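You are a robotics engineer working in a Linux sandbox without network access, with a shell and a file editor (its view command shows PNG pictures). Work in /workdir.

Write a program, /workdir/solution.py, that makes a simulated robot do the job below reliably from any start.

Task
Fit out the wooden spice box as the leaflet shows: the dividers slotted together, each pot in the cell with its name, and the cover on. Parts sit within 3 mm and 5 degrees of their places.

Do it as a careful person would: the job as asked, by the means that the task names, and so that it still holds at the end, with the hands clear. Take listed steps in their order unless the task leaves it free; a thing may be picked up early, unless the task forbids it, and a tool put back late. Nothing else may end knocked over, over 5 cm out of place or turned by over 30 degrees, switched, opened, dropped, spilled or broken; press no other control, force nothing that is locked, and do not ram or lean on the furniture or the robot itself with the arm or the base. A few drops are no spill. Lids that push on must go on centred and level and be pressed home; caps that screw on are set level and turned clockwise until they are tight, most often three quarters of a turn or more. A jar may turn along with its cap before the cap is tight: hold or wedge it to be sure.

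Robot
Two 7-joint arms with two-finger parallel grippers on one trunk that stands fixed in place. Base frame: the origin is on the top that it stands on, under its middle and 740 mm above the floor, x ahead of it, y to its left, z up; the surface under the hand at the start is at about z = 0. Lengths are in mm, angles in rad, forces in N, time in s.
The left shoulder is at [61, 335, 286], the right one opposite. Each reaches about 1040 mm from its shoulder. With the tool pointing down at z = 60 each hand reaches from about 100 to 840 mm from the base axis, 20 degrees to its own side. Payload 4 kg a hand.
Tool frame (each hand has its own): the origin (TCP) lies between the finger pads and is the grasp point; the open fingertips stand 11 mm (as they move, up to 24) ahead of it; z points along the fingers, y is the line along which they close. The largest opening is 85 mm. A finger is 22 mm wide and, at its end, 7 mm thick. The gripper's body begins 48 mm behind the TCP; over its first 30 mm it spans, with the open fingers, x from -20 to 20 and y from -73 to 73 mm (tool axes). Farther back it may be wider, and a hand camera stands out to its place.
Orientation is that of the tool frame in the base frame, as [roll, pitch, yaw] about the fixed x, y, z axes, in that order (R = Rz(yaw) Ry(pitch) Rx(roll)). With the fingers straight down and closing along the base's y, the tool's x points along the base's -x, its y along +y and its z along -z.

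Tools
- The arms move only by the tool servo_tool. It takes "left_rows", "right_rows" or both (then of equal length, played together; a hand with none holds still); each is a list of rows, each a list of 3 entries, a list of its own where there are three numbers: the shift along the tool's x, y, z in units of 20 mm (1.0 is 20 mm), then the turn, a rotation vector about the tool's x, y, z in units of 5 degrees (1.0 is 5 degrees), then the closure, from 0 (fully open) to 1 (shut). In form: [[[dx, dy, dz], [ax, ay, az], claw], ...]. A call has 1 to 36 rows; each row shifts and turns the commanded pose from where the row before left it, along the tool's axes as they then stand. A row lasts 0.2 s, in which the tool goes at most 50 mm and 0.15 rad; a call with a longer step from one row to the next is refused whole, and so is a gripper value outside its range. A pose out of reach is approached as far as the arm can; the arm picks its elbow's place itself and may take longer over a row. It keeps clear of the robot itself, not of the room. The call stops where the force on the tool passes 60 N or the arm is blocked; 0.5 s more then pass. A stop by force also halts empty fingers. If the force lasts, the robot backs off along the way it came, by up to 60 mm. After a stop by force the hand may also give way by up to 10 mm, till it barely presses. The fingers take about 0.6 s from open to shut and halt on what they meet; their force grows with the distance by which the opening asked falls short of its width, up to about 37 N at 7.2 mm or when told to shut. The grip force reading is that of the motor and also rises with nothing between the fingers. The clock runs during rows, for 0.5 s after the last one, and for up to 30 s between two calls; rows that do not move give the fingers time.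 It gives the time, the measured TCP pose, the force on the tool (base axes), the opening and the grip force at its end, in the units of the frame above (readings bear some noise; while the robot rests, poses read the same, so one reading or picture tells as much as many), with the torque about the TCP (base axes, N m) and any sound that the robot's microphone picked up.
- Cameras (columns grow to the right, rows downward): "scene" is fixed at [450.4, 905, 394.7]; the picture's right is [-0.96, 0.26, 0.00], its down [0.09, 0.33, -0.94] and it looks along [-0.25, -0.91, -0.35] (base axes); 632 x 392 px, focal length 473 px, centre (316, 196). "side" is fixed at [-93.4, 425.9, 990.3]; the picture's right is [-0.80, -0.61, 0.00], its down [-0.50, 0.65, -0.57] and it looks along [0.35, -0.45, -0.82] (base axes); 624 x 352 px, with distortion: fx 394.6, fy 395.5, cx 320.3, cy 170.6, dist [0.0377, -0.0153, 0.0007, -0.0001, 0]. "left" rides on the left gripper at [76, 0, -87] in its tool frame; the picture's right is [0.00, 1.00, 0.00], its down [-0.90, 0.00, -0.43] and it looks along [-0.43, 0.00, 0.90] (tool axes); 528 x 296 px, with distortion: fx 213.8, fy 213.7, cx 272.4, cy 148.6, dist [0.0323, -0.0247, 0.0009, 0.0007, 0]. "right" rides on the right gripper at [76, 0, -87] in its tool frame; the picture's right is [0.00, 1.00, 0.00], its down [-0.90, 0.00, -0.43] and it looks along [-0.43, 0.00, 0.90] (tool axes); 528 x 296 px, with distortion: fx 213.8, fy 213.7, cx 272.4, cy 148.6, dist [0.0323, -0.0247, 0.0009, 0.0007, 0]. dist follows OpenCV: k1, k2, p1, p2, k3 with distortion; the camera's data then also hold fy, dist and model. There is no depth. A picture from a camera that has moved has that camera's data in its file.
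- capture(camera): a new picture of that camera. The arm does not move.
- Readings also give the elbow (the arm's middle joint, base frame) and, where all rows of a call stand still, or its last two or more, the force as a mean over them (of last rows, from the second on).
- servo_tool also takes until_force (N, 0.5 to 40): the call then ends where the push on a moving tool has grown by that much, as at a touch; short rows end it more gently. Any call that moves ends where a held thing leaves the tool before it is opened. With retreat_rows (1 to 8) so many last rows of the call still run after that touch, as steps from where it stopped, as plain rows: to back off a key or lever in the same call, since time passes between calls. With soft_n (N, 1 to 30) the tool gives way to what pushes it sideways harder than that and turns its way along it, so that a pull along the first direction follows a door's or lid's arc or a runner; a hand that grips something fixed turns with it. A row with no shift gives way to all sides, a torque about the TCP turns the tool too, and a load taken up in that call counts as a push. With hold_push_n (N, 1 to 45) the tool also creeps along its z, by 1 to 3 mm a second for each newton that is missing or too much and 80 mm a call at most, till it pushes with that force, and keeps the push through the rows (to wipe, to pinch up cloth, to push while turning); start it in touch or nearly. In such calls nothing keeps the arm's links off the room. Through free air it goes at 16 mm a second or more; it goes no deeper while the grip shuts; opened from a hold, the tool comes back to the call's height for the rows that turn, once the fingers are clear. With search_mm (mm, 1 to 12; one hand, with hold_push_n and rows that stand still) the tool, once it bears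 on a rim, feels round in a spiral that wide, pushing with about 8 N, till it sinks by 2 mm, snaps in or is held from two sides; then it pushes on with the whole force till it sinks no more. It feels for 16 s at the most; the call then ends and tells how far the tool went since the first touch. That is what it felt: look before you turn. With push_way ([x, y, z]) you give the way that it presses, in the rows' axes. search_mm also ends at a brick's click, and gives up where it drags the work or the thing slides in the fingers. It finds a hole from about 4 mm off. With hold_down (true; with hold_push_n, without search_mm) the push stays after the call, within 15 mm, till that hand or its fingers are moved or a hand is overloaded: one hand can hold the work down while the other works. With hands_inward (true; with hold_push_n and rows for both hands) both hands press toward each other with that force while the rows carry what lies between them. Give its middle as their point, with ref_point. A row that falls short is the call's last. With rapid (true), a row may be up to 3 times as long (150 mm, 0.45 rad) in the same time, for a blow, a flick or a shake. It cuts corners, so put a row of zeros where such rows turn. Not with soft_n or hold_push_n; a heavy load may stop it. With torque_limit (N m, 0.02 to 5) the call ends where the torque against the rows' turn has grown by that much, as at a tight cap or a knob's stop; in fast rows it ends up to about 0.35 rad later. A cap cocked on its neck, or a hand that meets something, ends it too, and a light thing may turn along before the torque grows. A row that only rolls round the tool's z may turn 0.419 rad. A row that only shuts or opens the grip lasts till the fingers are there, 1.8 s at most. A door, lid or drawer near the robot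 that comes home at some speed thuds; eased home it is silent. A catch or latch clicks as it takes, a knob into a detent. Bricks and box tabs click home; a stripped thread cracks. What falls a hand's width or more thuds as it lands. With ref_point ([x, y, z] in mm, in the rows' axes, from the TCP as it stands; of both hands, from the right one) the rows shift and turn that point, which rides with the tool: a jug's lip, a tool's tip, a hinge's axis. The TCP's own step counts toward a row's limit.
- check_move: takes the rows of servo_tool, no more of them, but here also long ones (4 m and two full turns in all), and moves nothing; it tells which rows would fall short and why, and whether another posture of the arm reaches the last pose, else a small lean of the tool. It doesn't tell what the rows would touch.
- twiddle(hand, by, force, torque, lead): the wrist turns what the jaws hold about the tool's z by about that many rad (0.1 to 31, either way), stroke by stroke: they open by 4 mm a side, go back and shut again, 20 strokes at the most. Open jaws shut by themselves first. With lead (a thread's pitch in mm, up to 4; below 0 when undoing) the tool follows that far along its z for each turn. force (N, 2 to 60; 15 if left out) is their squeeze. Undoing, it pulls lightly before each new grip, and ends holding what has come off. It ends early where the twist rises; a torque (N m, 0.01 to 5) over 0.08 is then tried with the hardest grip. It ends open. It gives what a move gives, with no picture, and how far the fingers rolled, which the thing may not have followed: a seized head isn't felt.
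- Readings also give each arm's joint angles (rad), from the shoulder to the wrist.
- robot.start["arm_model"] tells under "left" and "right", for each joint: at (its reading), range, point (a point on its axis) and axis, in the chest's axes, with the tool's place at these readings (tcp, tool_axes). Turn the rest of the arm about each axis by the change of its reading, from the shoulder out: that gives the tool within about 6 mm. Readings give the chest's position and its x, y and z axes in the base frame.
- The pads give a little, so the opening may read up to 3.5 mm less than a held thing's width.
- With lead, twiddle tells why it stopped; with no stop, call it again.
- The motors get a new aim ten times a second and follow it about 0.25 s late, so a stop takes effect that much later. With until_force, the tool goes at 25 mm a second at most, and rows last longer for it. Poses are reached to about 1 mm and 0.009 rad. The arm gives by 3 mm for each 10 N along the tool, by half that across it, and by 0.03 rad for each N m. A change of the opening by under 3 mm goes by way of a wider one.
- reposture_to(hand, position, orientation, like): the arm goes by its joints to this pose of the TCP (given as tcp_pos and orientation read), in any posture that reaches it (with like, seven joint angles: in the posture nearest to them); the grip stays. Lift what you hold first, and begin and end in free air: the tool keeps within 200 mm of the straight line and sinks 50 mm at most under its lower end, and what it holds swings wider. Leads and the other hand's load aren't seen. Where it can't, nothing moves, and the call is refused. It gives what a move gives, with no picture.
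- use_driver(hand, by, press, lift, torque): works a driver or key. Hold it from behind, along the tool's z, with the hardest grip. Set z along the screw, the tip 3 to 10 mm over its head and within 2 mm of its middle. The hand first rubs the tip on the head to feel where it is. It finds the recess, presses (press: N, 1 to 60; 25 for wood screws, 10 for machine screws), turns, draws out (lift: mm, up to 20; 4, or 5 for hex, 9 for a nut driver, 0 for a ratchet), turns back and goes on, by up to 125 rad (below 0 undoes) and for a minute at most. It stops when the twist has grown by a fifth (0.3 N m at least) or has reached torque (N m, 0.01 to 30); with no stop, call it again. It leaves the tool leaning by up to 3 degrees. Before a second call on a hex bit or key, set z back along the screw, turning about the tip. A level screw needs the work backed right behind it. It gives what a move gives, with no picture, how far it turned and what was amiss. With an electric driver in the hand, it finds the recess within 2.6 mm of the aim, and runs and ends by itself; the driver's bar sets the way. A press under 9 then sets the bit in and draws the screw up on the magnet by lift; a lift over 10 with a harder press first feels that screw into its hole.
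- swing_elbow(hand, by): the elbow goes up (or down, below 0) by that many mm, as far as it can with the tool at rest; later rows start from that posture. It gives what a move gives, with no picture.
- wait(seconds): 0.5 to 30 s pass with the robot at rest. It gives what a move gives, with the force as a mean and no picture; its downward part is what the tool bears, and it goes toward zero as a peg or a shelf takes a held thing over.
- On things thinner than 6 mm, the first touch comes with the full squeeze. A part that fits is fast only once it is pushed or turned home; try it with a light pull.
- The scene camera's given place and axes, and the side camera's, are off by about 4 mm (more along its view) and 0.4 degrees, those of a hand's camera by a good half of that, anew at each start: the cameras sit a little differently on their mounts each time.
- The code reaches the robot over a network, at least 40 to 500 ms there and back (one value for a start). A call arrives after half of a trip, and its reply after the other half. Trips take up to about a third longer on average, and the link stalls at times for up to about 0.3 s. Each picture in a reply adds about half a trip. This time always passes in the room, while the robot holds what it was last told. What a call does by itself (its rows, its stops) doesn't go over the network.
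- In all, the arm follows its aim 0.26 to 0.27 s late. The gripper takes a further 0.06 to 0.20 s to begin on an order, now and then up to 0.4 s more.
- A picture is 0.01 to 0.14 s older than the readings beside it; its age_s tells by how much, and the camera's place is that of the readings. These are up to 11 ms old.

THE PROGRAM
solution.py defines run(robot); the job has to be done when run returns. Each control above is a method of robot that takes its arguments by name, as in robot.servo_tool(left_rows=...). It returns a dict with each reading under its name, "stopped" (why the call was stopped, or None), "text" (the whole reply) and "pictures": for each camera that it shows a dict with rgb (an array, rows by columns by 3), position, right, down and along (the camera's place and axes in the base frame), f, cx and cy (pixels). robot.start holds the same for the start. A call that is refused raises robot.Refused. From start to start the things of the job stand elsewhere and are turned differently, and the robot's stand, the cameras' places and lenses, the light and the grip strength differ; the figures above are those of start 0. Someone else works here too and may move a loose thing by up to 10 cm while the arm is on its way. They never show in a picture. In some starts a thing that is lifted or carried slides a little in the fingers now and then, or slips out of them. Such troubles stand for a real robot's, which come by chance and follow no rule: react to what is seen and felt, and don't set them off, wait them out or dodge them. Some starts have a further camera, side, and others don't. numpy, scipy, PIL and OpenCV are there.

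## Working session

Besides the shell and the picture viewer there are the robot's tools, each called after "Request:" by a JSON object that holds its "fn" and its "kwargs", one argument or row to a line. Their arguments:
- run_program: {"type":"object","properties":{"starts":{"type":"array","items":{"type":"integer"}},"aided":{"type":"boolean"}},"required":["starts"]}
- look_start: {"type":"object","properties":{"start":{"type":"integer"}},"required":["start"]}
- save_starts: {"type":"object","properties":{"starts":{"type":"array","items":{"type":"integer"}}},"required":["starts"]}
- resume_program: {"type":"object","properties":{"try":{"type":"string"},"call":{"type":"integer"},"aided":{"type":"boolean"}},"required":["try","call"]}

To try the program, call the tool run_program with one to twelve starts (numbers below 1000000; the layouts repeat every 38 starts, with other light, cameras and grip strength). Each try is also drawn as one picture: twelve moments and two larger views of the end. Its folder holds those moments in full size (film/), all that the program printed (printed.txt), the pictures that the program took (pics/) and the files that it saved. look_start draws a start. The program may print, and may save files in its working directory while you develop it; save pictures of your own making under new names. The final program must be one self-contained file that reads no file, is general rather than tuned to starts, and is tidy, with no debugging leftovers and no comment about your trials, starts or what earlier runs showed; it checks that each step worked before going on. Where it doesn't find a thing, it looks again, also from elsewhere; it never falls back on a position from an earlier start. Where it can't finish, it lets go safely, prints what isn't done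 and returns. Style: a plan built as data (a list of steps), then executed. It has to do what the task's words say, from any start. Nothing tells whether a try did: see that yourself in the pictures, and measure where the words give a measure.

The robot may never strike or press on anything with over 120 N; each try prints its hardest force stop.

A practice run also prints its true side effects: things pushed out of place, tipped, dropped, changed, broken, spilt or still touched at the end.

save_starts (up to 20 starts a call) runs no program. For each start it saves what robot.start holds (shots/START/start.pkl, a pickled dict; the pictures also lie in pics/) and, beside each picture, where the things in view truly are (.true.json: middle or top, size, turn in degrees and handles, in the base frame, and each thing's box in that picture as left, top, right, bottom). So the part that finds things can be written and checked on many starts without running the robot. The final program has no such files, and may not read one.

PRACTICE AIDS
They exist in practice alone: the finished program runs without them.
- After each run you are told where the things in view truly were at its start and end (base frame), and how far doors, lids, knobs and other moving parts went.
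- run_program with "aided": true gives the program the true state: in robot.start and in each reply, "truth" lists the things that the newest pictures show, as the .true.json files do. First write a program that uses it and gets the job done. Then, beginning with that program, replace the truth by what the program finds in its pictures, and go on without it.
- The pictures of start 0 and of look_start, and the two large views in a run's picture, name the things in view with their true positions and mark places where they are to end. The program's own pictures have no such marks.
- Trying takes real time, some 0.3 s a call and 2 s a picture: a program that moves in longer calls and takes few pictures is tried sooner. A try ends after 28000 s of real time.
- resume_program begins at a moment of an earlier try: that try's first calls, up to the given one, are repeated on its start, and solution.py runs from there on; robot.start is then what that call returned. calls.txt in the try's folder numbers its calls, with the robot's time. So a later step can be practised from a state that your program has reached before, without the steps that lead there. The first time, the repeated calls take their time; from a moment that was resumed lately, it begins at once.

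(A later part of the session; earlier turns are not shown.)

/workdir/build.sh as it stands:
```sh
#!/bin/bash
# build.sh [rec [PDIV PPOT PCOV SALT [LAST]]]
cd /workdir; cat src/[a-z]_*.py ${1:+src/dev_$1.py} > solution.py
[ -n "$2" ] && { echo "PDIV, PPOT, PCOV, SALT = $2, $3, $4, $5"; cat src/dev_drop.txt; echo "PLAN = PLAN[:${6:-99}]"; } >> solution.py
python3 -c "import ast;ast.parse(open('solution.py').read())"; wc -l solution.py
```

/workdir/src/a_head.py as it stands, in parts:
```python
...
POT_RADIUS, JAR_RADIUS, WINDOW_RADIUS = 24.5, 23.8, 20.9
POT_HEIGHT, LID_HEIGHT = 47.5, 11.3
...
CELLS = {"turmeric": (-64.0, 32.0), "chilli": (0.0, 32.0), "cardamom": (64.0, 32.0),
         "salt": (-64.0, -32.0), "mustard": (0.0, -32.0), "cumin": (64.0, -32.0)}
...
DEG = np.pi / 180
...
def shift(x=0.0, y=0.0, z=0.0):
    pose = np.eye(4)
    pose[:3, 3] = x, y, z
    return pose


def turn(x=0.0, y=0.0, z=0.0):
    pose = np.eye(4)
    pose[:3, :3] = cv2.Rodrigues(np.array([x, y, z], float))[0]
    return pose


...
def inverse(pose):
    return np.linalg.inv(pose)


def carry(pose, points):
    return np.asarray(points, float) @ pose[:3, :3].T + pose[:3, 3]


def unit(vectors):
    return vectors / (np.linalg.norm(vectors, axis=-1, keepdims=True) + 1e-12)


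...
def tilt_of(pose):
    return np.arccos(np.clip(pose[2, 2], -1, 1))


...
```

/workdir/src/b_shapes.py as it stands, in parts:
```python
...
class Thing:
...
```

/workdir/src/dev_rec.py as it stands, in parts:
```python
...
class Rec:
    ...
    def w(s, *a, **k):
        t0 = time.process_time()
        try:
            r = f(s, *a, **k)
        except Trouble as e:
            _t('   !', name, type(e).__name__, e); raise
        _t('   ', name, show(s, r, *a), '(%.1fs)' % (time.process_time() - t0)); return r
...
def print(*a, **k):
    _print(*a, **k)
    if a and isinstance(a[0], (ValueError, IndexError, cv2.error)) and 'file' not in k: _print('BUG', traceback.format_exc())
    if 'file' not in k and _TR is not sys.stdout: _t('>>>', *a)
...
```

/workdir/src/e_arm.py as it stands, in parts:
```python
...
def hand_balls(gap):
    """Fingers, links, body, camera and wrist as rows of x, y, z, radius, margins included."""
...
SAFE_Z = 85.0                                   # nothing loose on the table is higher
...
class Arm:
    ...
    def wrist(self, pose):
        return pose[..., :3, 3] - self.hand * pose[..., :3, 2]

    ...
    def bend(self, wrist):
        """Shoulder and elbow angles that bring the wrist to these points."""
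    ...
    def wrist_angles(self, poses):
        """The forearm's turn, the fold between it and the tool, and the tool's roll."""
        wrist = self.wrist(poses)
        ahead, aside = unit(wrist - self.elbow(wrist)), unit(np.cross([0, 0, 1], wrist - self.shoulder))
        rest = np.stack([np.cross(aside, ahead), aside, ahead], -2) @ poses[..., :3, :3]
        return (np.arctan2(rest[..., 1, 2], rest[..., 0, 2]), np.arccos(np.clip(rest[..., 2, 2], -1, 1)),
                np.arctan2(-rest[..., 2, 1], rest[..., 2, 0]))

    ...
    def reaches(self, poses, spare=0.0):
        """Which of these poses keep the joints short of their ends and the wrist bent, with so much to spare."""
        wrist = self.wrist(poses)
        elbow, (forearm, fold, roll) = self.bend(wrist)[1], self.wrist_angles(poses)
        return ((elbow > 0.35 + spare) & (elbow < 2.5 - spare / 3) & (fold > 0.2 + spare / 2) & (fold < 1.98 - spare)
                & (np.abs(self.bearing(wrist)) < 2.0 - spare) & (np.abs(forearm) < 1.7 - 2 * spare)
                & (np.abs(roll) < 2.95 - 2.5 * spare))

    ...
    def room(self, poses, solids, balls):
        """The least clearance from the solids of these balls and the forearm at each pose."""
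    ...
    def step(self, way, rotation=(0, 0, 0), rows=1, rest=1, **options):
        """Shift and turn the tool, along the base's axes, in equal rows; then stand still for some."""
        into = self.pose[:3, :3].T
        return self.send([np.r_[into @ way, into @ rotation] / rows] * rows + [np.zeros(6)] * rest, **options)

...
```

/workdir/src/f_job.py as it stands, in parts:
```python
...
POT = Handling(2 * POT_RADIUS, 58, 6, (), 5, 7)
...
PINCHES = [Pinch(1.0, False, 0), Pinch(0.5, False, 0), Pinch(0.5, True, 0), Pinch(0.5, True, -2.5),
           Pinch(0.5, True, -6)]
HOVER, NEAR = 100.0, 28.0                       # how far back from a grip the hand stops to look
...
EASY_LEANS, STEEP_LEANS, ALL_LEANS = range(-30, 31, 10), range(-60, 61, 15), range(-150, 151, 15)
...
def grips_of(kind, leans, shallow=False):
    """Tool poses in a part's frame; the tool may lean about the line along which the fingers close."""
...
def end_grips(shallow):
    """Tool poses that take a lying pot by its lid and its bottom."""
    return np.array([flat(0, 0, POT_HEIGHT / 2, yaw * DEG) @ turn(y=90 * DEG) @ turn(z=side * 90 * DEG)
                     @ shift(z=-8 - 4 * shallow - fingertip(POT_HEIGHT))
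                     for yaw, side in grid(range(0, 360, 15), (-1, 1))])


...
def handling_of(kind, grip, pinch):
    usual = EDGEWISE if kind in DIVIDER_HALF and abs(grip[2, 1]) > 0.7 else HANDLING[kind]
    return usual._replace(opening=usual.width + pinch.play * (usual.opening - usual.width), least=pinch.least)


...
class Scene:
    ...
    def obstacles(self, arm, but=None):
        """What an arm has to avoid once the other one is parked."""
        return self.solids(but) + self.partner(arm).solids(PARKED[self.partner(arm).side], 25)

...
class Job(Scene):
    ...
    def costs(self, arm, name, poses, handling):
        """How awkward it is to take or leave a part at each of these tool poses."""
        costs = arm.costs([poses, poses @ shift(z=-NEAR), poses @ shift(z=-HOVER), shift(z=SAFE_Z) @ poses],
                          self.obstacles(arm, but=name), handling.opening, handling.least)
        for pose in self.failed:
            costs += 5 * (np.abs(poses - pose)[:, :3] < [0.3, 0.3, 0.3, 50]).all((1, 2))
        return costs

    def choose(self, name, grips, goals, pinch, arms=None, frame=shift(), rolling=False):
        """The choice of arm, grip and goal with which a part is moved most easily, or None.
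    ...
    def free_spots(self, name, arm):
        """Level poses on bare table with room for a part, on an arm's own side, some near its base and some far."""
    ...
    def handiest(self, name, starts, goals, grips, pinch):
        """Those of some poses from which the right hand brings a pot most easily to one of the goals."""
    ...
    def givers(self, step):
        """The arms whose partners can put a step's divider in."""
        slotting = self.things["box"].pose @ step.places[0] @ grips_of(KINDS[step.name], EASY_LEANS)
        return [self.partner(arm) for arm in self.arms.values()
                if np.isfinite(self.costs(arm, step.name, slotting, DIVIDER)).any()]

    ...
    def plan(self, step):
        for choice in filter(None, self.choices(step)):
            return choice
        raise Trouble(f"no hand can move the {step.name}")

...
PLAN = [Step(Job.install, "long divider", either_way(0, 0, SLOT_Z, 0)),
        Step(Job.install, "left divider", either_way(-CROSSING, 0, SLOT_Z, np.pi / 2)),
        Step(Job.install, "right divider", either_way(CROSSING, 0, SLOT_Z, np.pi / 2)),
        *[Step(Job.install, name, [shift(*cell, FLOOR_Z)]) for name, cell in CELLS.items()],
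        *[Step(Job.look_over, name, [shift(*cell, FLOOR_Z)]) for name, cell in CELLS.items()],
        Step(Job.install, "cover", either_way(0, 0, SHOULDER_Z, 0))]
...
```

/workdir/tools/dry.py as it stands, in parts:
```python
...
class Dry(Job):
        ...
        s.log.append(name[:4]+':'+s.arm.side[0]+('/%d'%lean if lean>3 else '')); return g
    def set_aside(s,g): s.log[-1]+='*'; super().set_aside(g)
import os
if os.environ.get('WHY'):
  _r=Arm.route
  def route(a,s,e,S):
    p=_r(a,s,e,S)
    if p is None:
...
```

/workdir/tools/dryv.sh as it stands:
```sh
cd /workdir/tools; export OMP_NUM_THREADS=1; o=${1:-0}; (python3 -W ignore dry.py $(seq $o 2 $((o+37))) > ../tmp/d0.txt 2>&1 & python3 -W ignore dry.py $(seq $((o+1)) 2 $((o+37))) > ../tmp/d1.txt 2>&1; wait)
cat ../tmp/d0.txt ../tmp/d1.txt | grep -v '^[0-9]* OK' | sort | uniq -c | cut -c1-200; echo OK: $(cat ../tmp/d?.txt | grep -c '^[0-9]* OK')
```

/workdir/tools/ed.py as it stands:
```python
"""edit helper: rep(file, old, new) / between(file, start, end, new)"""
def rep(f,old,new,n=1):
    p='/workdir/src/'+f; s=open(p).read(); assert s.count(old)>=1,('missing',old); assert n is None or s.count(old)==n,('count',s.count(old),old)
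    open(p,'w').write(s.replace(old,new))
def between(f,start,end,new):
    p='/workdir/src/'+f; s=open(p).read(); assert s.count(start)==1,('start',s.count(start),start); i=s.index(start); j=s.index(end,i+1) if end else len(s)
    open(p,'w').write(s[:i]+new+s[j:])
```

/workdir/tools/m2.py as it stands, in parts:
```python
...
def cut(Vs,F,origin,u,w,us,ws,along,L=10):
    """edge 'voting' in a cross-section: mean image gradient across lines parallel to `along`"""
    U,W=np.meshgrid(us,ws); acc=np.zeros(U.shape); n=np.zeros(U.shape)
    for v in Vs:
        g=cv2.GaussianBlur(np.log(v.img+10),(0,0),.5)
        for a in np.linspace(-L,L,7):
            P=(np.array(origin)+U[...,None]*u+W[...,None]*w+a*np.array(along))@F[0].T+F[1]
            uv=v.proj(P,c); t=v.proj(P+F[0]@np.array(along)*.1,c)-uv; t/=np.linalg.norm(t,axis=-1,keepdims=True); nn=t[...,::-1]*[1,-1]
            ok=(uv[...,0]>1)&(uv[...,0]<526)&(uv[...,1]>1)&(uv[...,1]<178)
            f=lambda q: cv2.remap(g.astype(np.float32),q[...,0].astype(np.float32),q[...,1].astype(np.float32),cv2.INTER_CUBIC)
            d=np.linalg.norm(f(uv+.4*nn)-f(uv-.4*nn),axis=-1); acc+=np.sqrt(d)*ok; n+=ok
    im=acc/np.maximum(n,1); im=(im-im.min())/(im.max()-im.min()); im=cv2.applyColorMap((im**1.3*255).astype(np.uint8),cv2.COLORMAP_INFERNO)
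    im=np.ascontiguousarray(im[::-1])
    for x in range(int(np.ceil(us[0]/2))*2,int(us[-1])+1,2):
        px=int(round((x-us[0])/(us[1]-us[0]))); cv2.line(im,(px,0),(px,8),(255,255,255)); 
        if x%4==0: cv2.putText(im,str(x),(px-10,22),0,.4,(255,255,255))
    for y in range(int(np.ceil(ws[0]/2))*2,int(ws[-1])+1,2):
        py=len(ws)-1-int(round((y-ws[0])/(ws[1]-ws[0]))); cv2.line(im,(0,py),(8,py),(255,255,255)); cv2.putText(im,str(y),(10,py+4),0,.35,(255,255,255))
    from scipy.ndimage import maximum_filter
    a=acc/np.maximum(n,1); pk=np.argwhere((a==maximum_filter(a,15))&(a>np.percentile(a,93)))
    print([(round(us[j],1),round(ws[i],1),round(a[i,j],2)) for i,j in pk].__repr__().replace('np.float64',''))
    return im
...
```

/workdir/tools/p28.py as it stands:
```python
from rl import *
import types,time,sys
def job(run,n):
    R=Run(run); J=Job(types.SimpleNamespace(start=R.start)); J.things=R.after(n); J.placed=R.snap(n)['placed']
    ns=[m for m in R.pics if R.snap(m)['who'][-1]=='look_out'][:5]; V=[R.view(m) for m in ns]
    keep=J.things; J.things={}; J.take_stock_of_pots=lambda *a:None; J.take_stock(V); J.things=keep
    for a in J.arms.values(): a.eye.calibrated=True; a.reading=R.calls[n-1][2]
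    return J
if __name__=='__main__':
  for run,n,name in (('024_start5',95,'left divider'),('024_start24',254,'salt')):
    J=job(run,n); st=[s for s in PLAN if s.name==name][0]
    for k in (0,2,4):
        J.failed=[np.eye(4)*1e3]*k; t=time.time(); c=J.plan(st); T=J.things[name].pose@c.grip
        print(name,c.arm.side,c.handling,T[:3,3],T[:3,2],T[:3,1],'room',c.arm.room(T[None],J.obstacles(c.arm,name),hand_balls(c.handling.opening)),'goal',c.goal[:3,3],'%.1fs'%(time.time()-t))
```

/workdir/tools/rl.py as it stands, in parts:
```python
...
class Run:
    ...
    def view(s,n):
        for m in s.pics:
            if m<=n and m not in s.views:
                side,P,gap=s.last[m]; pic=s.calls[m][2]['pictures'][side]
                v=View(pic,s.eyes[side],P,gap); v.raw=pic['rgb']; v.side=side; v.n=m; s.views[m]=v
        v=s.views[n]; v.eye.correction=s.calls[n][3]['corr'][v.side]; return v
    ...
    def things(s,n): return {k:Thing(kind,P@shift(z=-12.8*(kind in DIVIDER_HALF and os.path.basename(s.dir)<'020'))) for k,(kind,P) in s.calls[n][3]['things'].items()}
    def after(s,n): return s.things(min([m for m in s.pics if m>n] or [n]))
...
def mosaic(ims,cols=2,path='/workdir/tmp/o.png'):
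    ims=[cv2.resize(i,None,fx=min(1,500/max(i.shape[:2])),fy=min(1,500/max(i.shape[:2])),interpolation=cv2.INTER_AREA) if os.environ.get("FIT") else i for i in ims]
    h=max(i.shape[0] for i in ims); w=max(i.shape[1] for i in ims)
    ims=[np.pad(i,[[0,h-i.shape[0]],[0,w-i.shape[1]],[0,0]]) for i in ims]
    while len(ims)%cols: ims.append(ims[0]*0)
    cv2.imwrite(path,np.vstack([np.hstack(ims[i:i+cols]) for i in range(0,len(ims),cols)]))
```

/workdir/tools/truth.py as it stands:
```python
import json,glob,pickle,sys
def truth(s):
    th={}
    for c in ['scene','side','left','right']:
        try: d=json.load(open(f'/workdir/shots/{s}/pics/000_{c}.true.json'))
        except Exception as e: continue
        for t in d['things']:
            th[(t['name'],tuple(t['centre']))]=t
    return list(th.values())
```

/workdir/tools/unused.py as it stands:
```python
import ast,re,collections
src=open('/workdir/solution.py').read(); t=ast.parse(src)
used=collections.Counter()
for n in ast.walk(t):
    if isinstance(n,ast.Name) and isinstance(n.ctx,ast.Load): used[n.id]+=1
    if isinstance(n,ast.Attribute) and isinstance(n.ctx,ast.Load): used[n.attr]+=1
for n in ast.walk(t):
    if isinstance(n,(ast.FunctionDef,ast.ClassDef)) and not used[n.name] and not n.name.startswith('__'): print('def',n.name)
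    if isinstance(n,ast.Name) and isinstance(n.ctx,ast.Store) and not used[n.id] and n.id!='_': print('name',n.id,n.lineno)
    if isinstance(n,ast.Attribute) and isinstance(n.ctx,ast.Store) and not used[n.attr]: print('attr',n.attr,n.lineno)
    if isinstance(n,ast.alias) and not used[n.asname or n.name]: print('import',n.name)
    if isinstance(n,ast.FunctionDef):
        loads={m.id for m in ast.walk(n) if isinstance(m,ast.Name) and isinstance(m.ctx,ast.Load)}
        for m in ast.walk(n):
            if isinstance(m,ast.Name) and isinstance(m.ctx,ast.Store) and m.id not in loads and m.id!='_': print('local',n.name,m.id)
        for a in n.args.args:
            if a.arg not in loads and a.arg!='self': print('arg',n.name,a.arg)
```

```bash
cd /workdir; sed -n '131,346p' src/d_search.py | grep -v '^$' | sed -n '1,175p'
```

```text
def merit(thing, share, views, others, centre):
    """What speaks for a fitted pose: its colours, and the share of its edges that were found."""
    return np.mean([agreement(thing, view, others, centre) for view in views]) + 500 * share
def fallen_poses(thing, chart):
    """Rough poses at which a chart may show the box, the cover or a divider, the likeliest first."""
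    yaws, rests = np.arange(0, 180, 4) * DEG, [shift(z=z) for z in (4, 20, 36, 56)]
    if thing.kind == "box":
        yaws, rests = yaw_of(thing.pose) + np.arange(-60, 61, 4) * DEG, [shift()]
    elif thing.kind in DIVIDER_HALF:
        rests = [shift(z=z) @ turn(y=np.arcsin(rise / DIVIDER_HALF[thing.kind]))
                 for z, rise in grid((3, 14, 26, 38), (0, 11, -11, 23, -23)) if abs(rise) < z]
    return [pose for _, pose in sorted((chart.best(PATTERNS[thing.kind], yaws, rest) for rest in rests),
                                       key=lambda entry: -entry[0])]
def notch_contrast(kind, pose, view):
    """By how much the colour changes across the places of a divider's notches."""
    places, edge = NOTCHES[kind]
    lines = np.array([grid(x + np.arange(-11, 12), [0], [edge * z]) for x in places for z in (5, 8)])
    rgb, seen = view.sample(view.rgb, carry(pose, lines))
    change = np.linalg.norm(rgb - np.median(rgb, axis=1, keepdims=True), axis=-1).max(1)
    return np.mean(change * seen.all(1))
def by_notches(kind, pose, views):
    """A divider's pose, turned over if views of its face clearly show the notches in the other edge."""
    views = [view for view in views if abs(unit(view.origin - pose[:3, 3]) @ pose[:3, 1]) > 0.5]
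    over = pose @ turn(x=np.pi)
    here, there = (sum(notch_contrast(kind, way, view) for view in views) for way in (pose, over))
    return over if there > 1.5 * here + 10 else pose
def fit_fallen(kind, guesses, views, others):
    """The share of edges found and the pose that fits the views best from some rough poses, tipped every way."""
    if kind in DIVIDER_HALF:
        tips = [turn(x=roll * DEG) for roll in range(0, 360, 45)]
    else:
        tips = [turn(x=x * DEG, y=y * DEG) for x, y in ((0, 0), (15, 0), (-15, 0), (0, 12), (0, -12))]
    found = []
    for guess, tip in itertools.product(guesses, tips[:1] if kind == "box" else tips):
        thing = Thing(kind, guess @ tip)
        share = fit(thing, views, others, ON_TABLE if kind == "box" else ANYHOW, (14, 9, 6, 4, 2.5, 2))
        found.append((merit(thing, share, views, others, guesses[0][:3, 3]), share, thing.pose))
    _, share, pose = best_of(found)
    if kind in DIVIDER_HALF:                    # its roll shows poorly, but mostly it stands or lies flat
        pose = by_notches(kind, pose, views) @ turn(x=-askew(pose) if abs(askew(pose)) < 20 * DEG else 0)
    return share, pose
# ---------------------------------------------------------------------------------------------
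# Pots, which may stand, lean or lie
# ---------------------------------------------------------------------------------------------
LEGIBLE = 0.55                                  # how clearly a name has to show on a lid
def ring(radius, z, count=16):
    angles = np.arange(count) * 2 * np.pi / count
    return np.c_[radius * np.cos(angles), radius * np.sin(angles), np.full(count, z)]
ANY_POT = [("stuff", np.vstack([ring(8, 30, 4), ring(17, 30, 8)])), ("stuff", ring(12, 42, 8)),
           ("brass", np.vstack([ring(22, 45), ring(22, 33), ring(12, 45, 8)])),
           ("ground", ring(42, 30)), ("ground", ring(48, 30))]
UPTURNED = [[(base, ring(8, 47, 4)), (base, ring(18, 47)), (around, ring(31, 47)), (around, ring(42, 47))]
            for base, around in (("white", "dull"), ("stuff", "ground"))]
def pot_places(chart, taken=(), rises=(0,), pattern=ANY_POT):
    """Places that look like a pot, raised by any of so much, and are not taken by things; the likeliest first."""
    score = np.max([chart.score([(material, points + [0, 0, rise]) for material, points in pattern])
                    * (chart.mean(pattern[0][0], ring(10, pattern[0][1][0, 2] + rise)) > 0.5) for rise in rises], 0)
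    peaks = (score == maximum_filter(score, int(44 / chart.cell))) & (score > 0.4)
    inland = np.minimum(chart.mean("ground", ring(48, 30)), 0.7)                # the floor has a lid's colours
    places = chart.places[peaks][np.argsort(-(score * inland)[peaks])]
    for thing in taken:
        local = carry(inverse(thing.pose), np.c_[places, np.full(len(places), thing.middle[2])])
        places = places[np.maximum(thing.shape.low - local, local - thing.shape.high).max(-1) > 8]
    return places
def fallen_pot_places(chart, taken=(), rises=(0,)):
    """The likeliest places of a pot that may show no lid, taken in turn from each way it can look."""
    ranks = [pot_places(chart, taken, rises, pattern)[:count]
             for pattern, count in zip([ANY_POT, *UPTURNED], (4, 2, 2))]
    places = []
    for place in itertools.chain(*itertools.zip_longest(*ranks)):
        if place is not None and all(np.linalg.norm(place - other) > 20 for other in places):
            places.append(place)
    return np.reshape(places, (-1, 2))
def spice_scores(pose, views):
    """For each spice, the share of a pot at this pose that has its colour; glare passes for salt."""
    samples = []
    for view in views:
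        points = dict(pattern_of(Thing("salt", pose), view.origin, count=200)).get("salt", pose[None, :3, 3])
        rgb, seen = view.sample(view.rgb, points)
        samples.append(rgb[seen])
    tone = tones(np.vstack(samples))
    return {name: likeness(tone, name).sum() / max(len(tone), 50) * (0.4 if name == "salt" else 1) for name in CELLS}
def foot_of(pot):
    """The height of a pot's lowest point."""
    tilt = tilt_of(pot.pose)
    return pot.middle[2] - POT_RADIUS * np.sin(tilt) - POT_HEIGHT / 2 * abs(np.cos(tilt))
def resting(pot, eye, grounds):
    """Poses much like the pot's, along the same line of sight, in which it stands or lies flat."""
    lying = abs(pot.pose[2, 2]) < 0.7
    axis = unit(pot.pose[:3, 2] * ([1, 1, 0] if lying else [0, 0, 1]))
    if axis @ pot.pose[:3, 2] < np.cos(12 * DEG):
        return []
    righted = turn(*Rotation.align_vectors([axis], [pot.pose[:3, 2]])[0].as_rotvec()) @ shift(*-pot.middle) @ pot.pose
    sight, height = (pot.middle - eye) / (pot.middle - eye)[2], POT_RADIUS if lying else POT_HEIGHT / 2
    return [shift(*eye + sight * (ground + height - eye[2])) @ righted for ground in grounds]
def fit_pot(name, guesses, views, others, reaches=(10, 7, 4, 2.5, 2)):
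    """From some guessed poses, how surely the views show a pot, and where.
    One view tells little of its distance, so then it is expected to rest on something.
    """
    first, found = Thing(name, guesses[0]), []
    boxed = any((np.abs(carry(inverse(thing.pose), first.middle))[:2] < BOX_INNER).all()
                for thing in others if thing.kind == "box")
    grounds = [foot_of(first)] if foot_of(first) > BOARD_Z + 6 else [FLOOR_Z] if boxed else [0, BOARD_Z]
    def attempt(pose, freedom, bonus):
        pot = Thing(name, pose)
        share = fit(pot, views, others, freedom, reaches)
        adrift = abs(foot_of(pot) - np.clip(foot_of(pot), min(grounds), max(grounds))) * (len(views) == 1)
        bonus += 2500 * max(LEGIBLE, *(read_label(name, pot.pose, view)[0] for view in views)) - 25 * adrift
        found.append((merit(pot, share, views, others, first.middle) + bonus, share, pot))
    for pose in guesses:
        attempt(pose, ANYHOW, 0)
    for start in (first, best_of(found)[2]):
        for pose in resting(start, views[0].origin, grounds):
            attempt(pose, ON_TABLE, 70)
    _, share, pot = best_of(found)
    for fitted in (pot.pose, pot.pose @ shift(z=POT_HEIGHT) @ DOWN):            # glare may hide which end is the lid
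        clearness, pose = best_of(read_label(name, fitted, view) for view in views)
        if clearness > LEGIBLE:
            return max(share, clearness), shift(*(fitted - pose)[:3, 3] * (0.5 if share > 0.5 else 0)) @ pose
    return share, pot.pose
def find_pot(views, place, others, name=None, heights=(30,)):
    """How surely the views show a pot near a place, with its middle at about one of these heights, and where."""
    charts = [Chart([view.beside(others)], place, 64, 2.0) for view in views]
    near, guesses = np.linalg.norm(charts[0].places - place, axis=-1) < 24, []
    tilts = {0: 1, 20: 8, 50: 8, 90: 16, **({135: 8, 180: 1} if name else {})}  # each with so many bearings
    for height, (tilt, count) in itertools.product(heights, tilts.items()):
        for way in np.arange(count) * 2 * np.pi / count:
            pose, score = flat(0, 0, height, way) @ turn(y=tilt * DEG) @ shift(z=-POT_HEIGHT / 2), near
            for view, chart in zip(views, charts):
                pattern = pattern_of(Thing("salt", pose), view.origin - [*place, 0], margin=(3, 7))
                score = score * chart.score([("stuff" if part == "salt" else part, points) for part, points in pattern])
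            guesses.append((score.max(), shift(*charts[0].places.reshape(-1, 2)[score.argmax()]) @ pose))
    likeliest = [pose for _, pose in sorted(guesses, key=lambda guess: -guess[0])[:5]]
    scores = spice_scores(likeliest[0], views)
    return fit_pot(name or max(scores, key=scores.get), [guesses[0][1], *likeliest], views, others)
def fine_detail(image):
    return image - cv2.GaussianBlur(image, (0, 0), 2.5)
def label_image(name):
    """The middle of a lid at two pixels a mm: a white label with the name in black."""
    ink = np.zeros((120, 800), np.uint8)
    cv2.putText(ink, name.upper(), (20, 90), cv2.FONT_HERSHEY_SIMPLEX, 2.5, 255, 10)
    x, y, width, height = cv2.boundingRect(ink)
    size = 2 * np.round(5 * np.array(LETTERING[name])).astype(int)
    ink = cv2.resize(ink[y:y + height, x:x + width], size, interpolation=cv2.INTER_AREA)
    label = 1 - np.pad(ink, [[(114 - size[1]) // 2] * 2, [(364 - size[0]) // 2] * 2]) / np.float32(255)
    lid = np.pad(label, [[23, 23], [18, 18]], constant_values=0.9 if name == "salt" else 0.4)
    lid = cv2.GaussianBlur(cv2.resize(lid, (80, 32), interpolation=cv2.INTER_AREA), (0, 0), 1.1)
    return fine_detail(lid)[2:-2, 4:-4]
def read_label(name, pose, view, reach=3):
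    """How clearly a name shows on a lid, and the pot's pose turned and shifted by up to reach to suit it."""
    if unit(view.origin - carry(pose, [0, 0, POT_HEIGHT])) @ pose[:3, 2] < 0.35:
        return 0.0, pose
    half = int(2 * reach) + 42
    axis = (np.arange(2 * half) - half + 0.5) / 2
    points = carry(pose, grid(-axis, axis, [POT_HEIGHT])[:, [1, 0, 2]]).reshape(2 * half, 2 * half, 3)
    lid, label = fine_detail(np.log(view.sample(view.rgb, points)[0][..., 1] + 25)), label_image(name)
    margins = (np.array(lid.shape) - label.shape) // 2 - int(2 * reach)
    def match(angle):
        turned = cv2.warpAffine(lid, cv2.getRotationMatrix2D((half - 0.5, half - 0.5), -angle, 1), lid.shape)
        scores = cv2.matchTemplate(turned[margins[0]:-margins[0], margins[1]:-margins[1]], label, cv2.TM_CCOEFF_NORMED)
        _, score, _, (column, row) = cv2.minMaxLoc(scores)
        return score, angle, (column - int(2 * reach)) / 2, (int(2 * reach) - row) / 2
    rough = max(map(match, np.arange(0.0, 360, 3)))[1]
    score, angle, x, y = max(map(match, rough + np.arange(-2, 2.1, 0.5)))
    return score, pose @ turn(z=angle * DEG) @ shift(x, y)
def name_scores(pose, views, farther=()):
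    """For each spice, how well a pot's label and colour suit it; farther views count for the colour alone."""
    colours = spice_scores(pose, [*views, *farther])
    return {name: np.log(colours[name] + 0.02) + 8 * max(LEGIBLE, *(read_label(name, pose, view)[0] for view in views))
            for name in CELLS}
def name_of(pose, views):
    scores = name_scores(pose, views)
    return max(scores, key=scores.get)
```

```bash
cd /workdir/tools; python3 -W ignore - <<'E'
from rl import *
r=Run('037_start203'); ims=[]
for n in (201,218,220,222,239,256,258,262):
    v=r.view(n); T=r.after(n); t=T['salt']
    c=carry(inverse(v.camera),t.middle); u=(c[:2]/c[2]*v.focal+v.centre).astype(int)
    im=cv2.cvtColor(v.raw,cv2.COLOR_RGB2BGR); im=np.pad(im,[[50,50],[50,50],[0,0]])[u[1]+5:u[1]+95,u[0]+5:u[0]+95]
    im=cv2.resize(im,None,fx=3,fy=3,interpolation=cv2.INTER_CUBIC)
    c=carry(inverse(v.camera),carry(t.pose,[0,0,POT_HEIGHT])); w=((c[:2]/c[2]*v.focal+v.centre-u+45)*3).astype(int); cv2.circle(im,tuple(w.tolist()),4,(0,0,255),-1)
    cv2.putText(im,str(n),(4,16),0,.6,(0,255,255),2); ims.append(im)
mosaic(ims,4)
E
```

```text
(no output)
```

View /workdir/tmp/o.png

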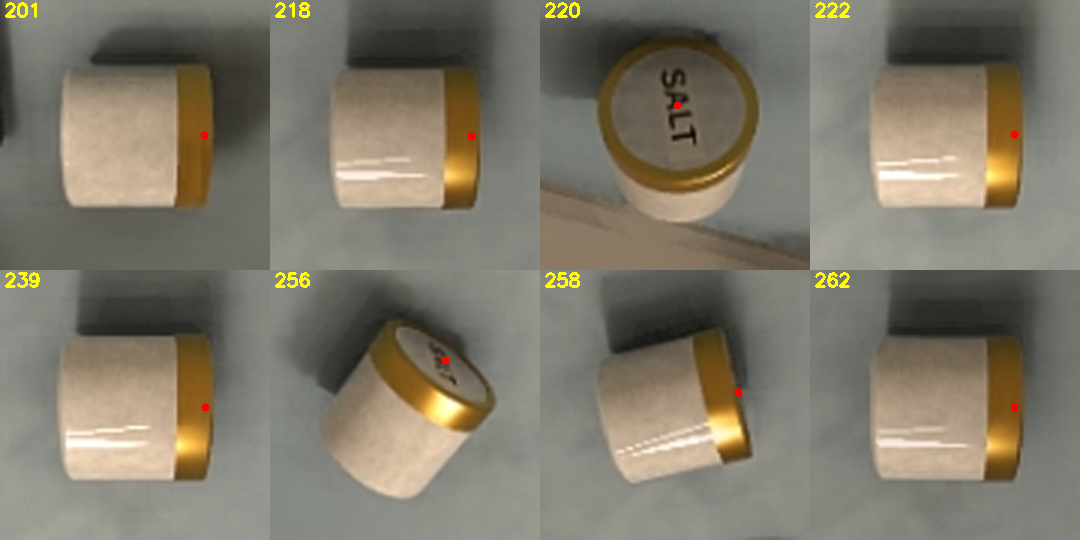

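```bash
cd /workdir/tools; cat > p47.py <<'E'
from p28 import *
run='037_start203'; J=job(run,220); R=Run(run); st=[s for s in PLAN if s.name=='salt'][0]; name='salt'; arm=J.arms['right']
steep=grips_of(name,STEEP_LEANS)
for n in (218,220,222,239,262):
    P=R.after(n)['salt'].pose; picks=P@steep; c=J.costs(arm,name,picks,POT); k=np.flatnonzero(np.isfinite(c))
    print(n,P[:3,3],P[:3,2],'spin',np.degrees(np.arctan2(P[2,1],P[2,0])).round(1),[(round(c[i],1),np.degrees(np.arccos(-picks[i,2,2])).round(),picks[i,2,1].round(2)) for i in k])
P=R.after(220)['salt'].pose; picks=P@steep; S=J.obstacles(arm,but=name)
for i in np.flatnonzero((np.abs(picks[:,2,1])<.14)&(picks[:,2,2]<-.45)):
    stn=np.array([picks[i],picks[i]@shift(z=-NEAR),picks[i]@shift(z=-HOVER),shift(z=SAFE_Z)@picks[i]])
    rooms=np.array([arm.room(stn,[s],hand_balls(58)) for s in S]); w=arm.wrist(stn)
    print(np.degrees(np.arccos(-picks[i,2,2])).round(),picks[i,:3,0],arm.reaches(stn,.12)*1,rooms.min(0).round(1),rooms.argmin(0),'elbow',arm.bend(w)[1],np.array(arm.wrist_angles(stn)).round(2).tolist())
spots=np.array(J.free_spots(name,arm)); print(spots[::24,:2,3])
lying = spots @ shift(z=POT_RADIUS) @ turn(y=90 * DEG) @ shift(z=-POT_HEIGHT / 2); g=steep[np.abs(steep[:, 1, 1]) > 0.99]
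leaving=np.min([J.costs(arm,name,goal@g,POT) for goal in spots],0); print(leaving)
np.set_printoptions(precision=0); print(np.array([(J.costs(arm,name,s@g,POT)+leaving).min() for s in lying]).reshape(-1,24))
E
python3 -W ignore p47.py | sed 's/np.float64//g'
```

```text
218 [ 496.18 -518.14   24.5 ] [-0.69 -0.72  0.  ] spin -180.0 [((5.5), (30.0), (-0.0)), ((7.8), (45.0), (0.0)), ((5.0), (30.0), (0.0))]
220 [ 496.09 -519.22   24.5 ] [-0.7  -0.71  0.  ] spin -9.0 [((6.0), (31.0), (-0.1)), ((5.6), (31.0), (0.1))]
222 [ 496.64 -518.33   24.5 ] [-0.69 -0.72  0.  ] spin -9.0 [((6.0), (31.0), (-0.1)), ((5.6), (31.0), (0.1))]
239 [ 507.19 -526.68   27.49] [-0.7  -0.72  0.01] spin -15.1 [((4.8), (29.0), (0.0)), ((6.0), (33.0), (-0.26)), ((4.4), (29.0), (-0.0))]
262 [ 503.54 -523.73   24.5 ] [-0.69 -0.72  0.  ] spin 180.0 [((5.5), (30.0), (0.0)), ((5.0), (30.0), (-0.0))]
31.0 [0.65 0.58 0.5 ] [1 1 1 1] [ 1.6 25.7 40.  78.4] [0 0 6 5] elbow [1.77 1.75 1.68 1.73] [[0.74, 0.69, 0.59, 0.63], [0.83, 0.89, 1.05, 0.99], [-2.17, -2.14, -2.06, -2.01]]
45.0 [0.55 0.45 0.7 ] [1 1 1 1] [  0.   19.7 -19.3  35.8] [0 0 6 6] elbow [1.75 1.73 1.66 1.75] [[0.94, 0.88, 0.77, 0.86], [1.0, 1.05, 1.19, 1.11], [-2.47, -2.44, -2.35, -2.31]]
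60.0 [0.42 0.29 0.86] [0 1 1 1] [ -1.2 -15.5 -62.2   2.6] [0 6 6 6] elbow [1.69 1.67 1.58 1.73] [[1.05, 0.99, 0.87, 1.0], [1.21, 1.25, 1.37, 1.28], [-2.66, -2.63, -2.55, -2.53]]
60.0 [-0.42 -0.29 -0.86] [1 1 1 1] [-37.  -23.  -62.2   2.6] [0 0 6 6] elbow [1.69 1.67 1.58 1.73] [[1.05, 0.99, 0.87, 1.0], [1.21, 1.25, 1.37, 1.28], [0.48, 0.51, 0.59, 0.61]]
45.0 [-0.55 -0.45 -0.7 ] [1 1 1 1] [ -0.1  19.6 -19.3  35.8] [0 0 6 6] elbow [1.75 1.73 1.66 1.75] [[0.94, 0.88, 0.77, 0.86], [1.0, 1.05, 1.19, 1.11], [0.67, 0.7, 0.79, 0.83]]
31.0 [-0.65 -0.58 -0.5 ] [1 1 1 1] [ 1.6 25.7 40.  81.7] [0 0 6 6] elbow [1.77 1.75 1.68 1.73] [[0.74, 0.69, 0.59, 0.63], [0.83, 0.89, 1.05, 0.99], [0.97, 1.01, 1.08, 1.13]]
[[ 294. -588.]
 [ 390. -636.]
 [ 486. -636.]
 [ 438. -732.]
 [ 534. -732.]
 [ 486. -540.]]
[ inf  inf 6.29 6.29 4.19 4.19 2.09 2.09 0.   0.   2.12 2.12 4.48 4.48 6.91 6.91  inf  inf]
[[inf inf inf inf inf inf inf inf inf inf inf inf inf 15. 15. inf inf inf inf inf inf inf inf inf]
 [inf inf inf inf inf 15. inf inf inf inf inf inf inf 15. inf inf inf inf inf inf inf inf inf inf]
 [inf inf inf inf inf inf 15. inf inf inf inf inf inf inf inf inf inf inf inf inf inf inf inf inf]
 [inf inf inf inf inf 14. inf inf inf inf inf inf inf inf inf inf inf inf inf inf inf inf inf inf]
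 [inf inf inf inf inf inf 14. inf inf inf inf inf inf inf inf inf inf inf inf inf inf inf inf inf]
 [inf inf inf inf inf inf 15. inf inf inf inf inf inf inf 15. 15. inf inf inf inf inf inf inf inf]]
```

```bash
cd /workdir/tools; cat > e49.py <<'E'
from ed import *
f='f_job.py'
between(f,'    def handiest(','    def givers(','''    def handiest(self, name, starts, goals, grips, pinch, rolls=()):
        """Those of some poses from which the right hand brings a pot most easily to one of the goals.

        It is better if that still works once the pot has rolled by any of so much.
        """
        arm, handling = self.arms["right"], handling_of(name, grips[0], pinch)
        leaving = np.min([self.costs(arm, name, goal @ grips, handling) for goal in goals], 0)
        grips, leaving = grips[np.isfinite(leaving)], leaving[np.isfinite(leaving)]

        def cost(start):
            return (self.costs(arm, name, start @ grips, POT) + leaving).min(initial=np.inf)

        costs = np.array([cost(start) for start in starts])
        for k, roll in itertools.product(np.flatnonzero(np.isfinite(costs)), rolls):
            costs[k] += 4 * np.isinf(cost(starts[k] @ shift(y=roll)))
        return starts[costs < costs.min() + 3]

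    def choices_for_pot(self, step, pinch):
        """How a pot gets nearer to going in: it is stood up, or laid so that it can be, or else laid anyhow."""
        name, pose, cell = step.name, self.things[step.name].pose, self.things["box"].pose @ step.places[0]
        spots, tipped = np.array(self.free_spots(name, self.arms["right"])), tilt_of(pose) > 15 * DEG
        easy, steep, every = (grips_of(name, leans, pinch.shallow) for leans in (EASY_LEANS, STEEP_LEANS, ALL_LEANS))
        level = turn(z=np.arctan2(pose[2, 1], pose[2, 0]) * tipped)     # lets the fingers close along a level line
        if len(spots):
            yield self.choose(name, level @ steep, self.handiest(name, spots, [cell], easy, pinch), pinch)
        if len(spots) and tipped:
            yield self.choose(name, level @ steep, spots, pinch)
            lying = spots @ shift(z=POT_RADIUS) @ turn(y=90 * DEG) @ shift(z=-POT_HEIGHT / 2)
            lying = lying[(np.abs(lying - pose)[:, :3, 2:] > [0.15, 30]).any((1, 2))]       # not as it lies now
            handy = self.handiest(name, lying, spots, steep[np.abs(steep[:, 1, 1]) > 0.99], PINCHES[0], (-25, 25))
            for goals in (handy, lying):
                yield self.choose(name, level @ np.r_[every, end_grips(pinch.shallow)], goals, pinch, rolling=True)

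''')
E
python3 e49.py; cat > p48.py <<'E'
from p28 import *
run='037_start203'; J=job(run,220); R=Run(run); st=[s for s in PLAN if s.name=='salt'][0]
for n in (201,218,220,222,239,262):
    J.things['salt'].pose=R.after(n)['salt'].pose; t=time.time(); c=J.plan(st); T=J.things['salt'].pose@c.grip
    print(n,c.arm.side,'lean',np.degrees(np.arccos(-T[2,2])).round(),'goal',c.goal[:3,3],c.goal[:3,2],'%.1fs'%(time.time()-t))
E
python3 -W ignore p48.py
```

```text
201 right lean 15.0 goal [ 412.94 -629.85   24.5 ] [-0.97 -0.26  0.  ] 4.2s
218 right lean 45.0 goal [ 438. -732.    0.] [0. 0. 1.] 2.9s
220 right lean 45.0 goal [ 438. -732.    0.] [0. 0. 1.] 2.9s
222 right lean 45.0 goal [ 438. -732.    0.] [0. 0. 1.] 2.9s
239 right lean 1.0 goal [ 412.94 -629.85   24.5 ] [-0.97 -0.26  0.  ] 4.1s
262 right lean 0.0 goal [ 412.94 -629.85   24.5 ] [-0.97 -0.26  0.  ] 3.9s
```

```bash
cd /workdir/tools; python3 - <<'E'
s=open('dry.py').read()
s=s.replace("""    def set_aside(s,g): s.log[-1]+='*'; super().set_aside(g)
""","""    def set_aside(s,g):
        n=s.held; s.log[-1]+='*'; super().set_aside(g); t=s.things[n]
        if n in CELLS and abs(g[2,2])<.2:
            d=unit(np.cross(g[:3,2],[0,0,1]))*s.rng.normal(0,9); m=Thing(n,g).middle
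            t.pose=shift(*m+d)@turn(z=s.rng.normal(0,2*DEG))@shift(*-m)@g@turn(z=s.rng.uniform(0,6.3))
""")
open('dry.py','w').write(s)
E
cat > cnt.sh <<'E'
cat /workdir/tmp/d?.txt | python3 -c "
import sys,collections
H=collections.Counter(); W=[]
for l in sys.stdin:
    w=l.split()
    if len(w)>1 and w[1] in('OK','FAIL'):
        c=collections.Counter(x[:4] for x in w if x.endswith('*')); H.update(c.values()); W.append((max(c.values(),default=0),w[0]))
print(sorted(H.items()),sorted(W)[-6:])"
E
cd ..; time LAY=0.4 timeout 560 bash tools/dryv.sh 0; bash tools/cnt.sh
```

```text
OK: 38
[(1, 54), (2, 27), (3, 1), (5, 1)] [(2, '37'), (2, '4'), (2, '5'), (2, '6'), (3, '27'), (5, '19')]
real	4m5.278s
user	7m54.446s
sys	0m0.213s
```

```bash
cd /workdir; grep -h -E "^(19|27) " tmp/d?.txt | cut -c1-400; cd tools; sed -i 's/^    def set_aside(s,g):$/    def set_aside(s,g):\n        if os.environ.get("V"): print("aside",s.held,s.arm.side,Thing(s.held,g).middle if s.held in CELLS else 0,g[:3,2])/' dry.py; V=1 LAY=0.4 python3 -W ignore dry.py 19 | cut -c1-200
```

```text
19 OK long:l(279,0.84,0.54) left:l/9(279,0.70,0.70) righ:l(279,0.69,0.54) turm:r/7 chil:r/15* chil:r* chil:r* seek[360, 70] chil:r/30* chil:r/14* chil:r card:r/30* card:r/45* card:r salt:r must:r cumi:r/29 cove:l | 635s 263 calls 106 pics cpu 26
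27 OK long:l/9(279,0.84,0.54) left:r/10(279,0.70,0.70) righ:l(279,0.65,0.70) turm:r* turm:r* turm:r/30* seek[460, -780] turm:r chil:r/30* chil:r card:r* card:r/30* card:r/10 salt:r must:r* must:r/44* must:r/9 cumi:l/19 cove:l | 672s 278 calls 110 pics cpu 24
aside chilli right [341.96  84.03  24.5 ] [-0.87  0.5   0.  ]
aside chilli right [341.96  84.04  24.5 ] [-0.71  0.71  0.  ]
aside chilli right [341.96  84.02  24.5 ] [-0.87  0.5   0.  ]
aside chilli right [-90.  180.   23.8] [0. 0. 1.]
aside chilli right [ 486.  -612.    23.8] [0. 0. 1.]
aside cardamom right [ 414.   -300.05   24.5 ] [-0. -1.  0.]
aside cardamom right [ 486.  -612.    23.8] [0. 0. 1.]
19 OK long:l(279,0.84,0.54) left:l/9(279,0.70,0.70) righ:l(279,0.69,0.54) turm:r/7 chil:r/15* chil:r* chil:r* seek[360, 70] chil:r/30* chil:r/14* chil:r card:r/30* card:r/45* card:r salt:r must:r cumi
```

```bash
cd /workdir; cp -r src hist/v20; ./build.sh; python3 tools/unused.py; awk 'length>120' solution.py | wc -l; grep -n -i -E "open\(|pickle|truth|TEST|debug|imwrite|start [0-9]" solution.py | head; tail -12 solution.py; md5sum solution.py
```

```text
2224 solution.py
def run
0
1381:    def in_the_open(self, places):
1546:        for place in self.in_the_open(pot_places(table, known))[:len(CELLS) + 2]:
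1663:                places = self.in_the_open(fallen_pot_places(chart, taken))[:4]
        Step(Job.install, "cover", either_way(0, 0, SHOULDER_Z, 0))]


def run(robot):
    job = Job(robot)
    job.rise()
    undone = list(PLAN)
    while undone and job.carry_out(undone[0]):
        print("Done:", undone.pop(0))
    job.stand_clear()
    for step in undone:
        print("Not done:", step)
f072cb3d786c1cfcfc3fb534394d5a83  solution.py
```

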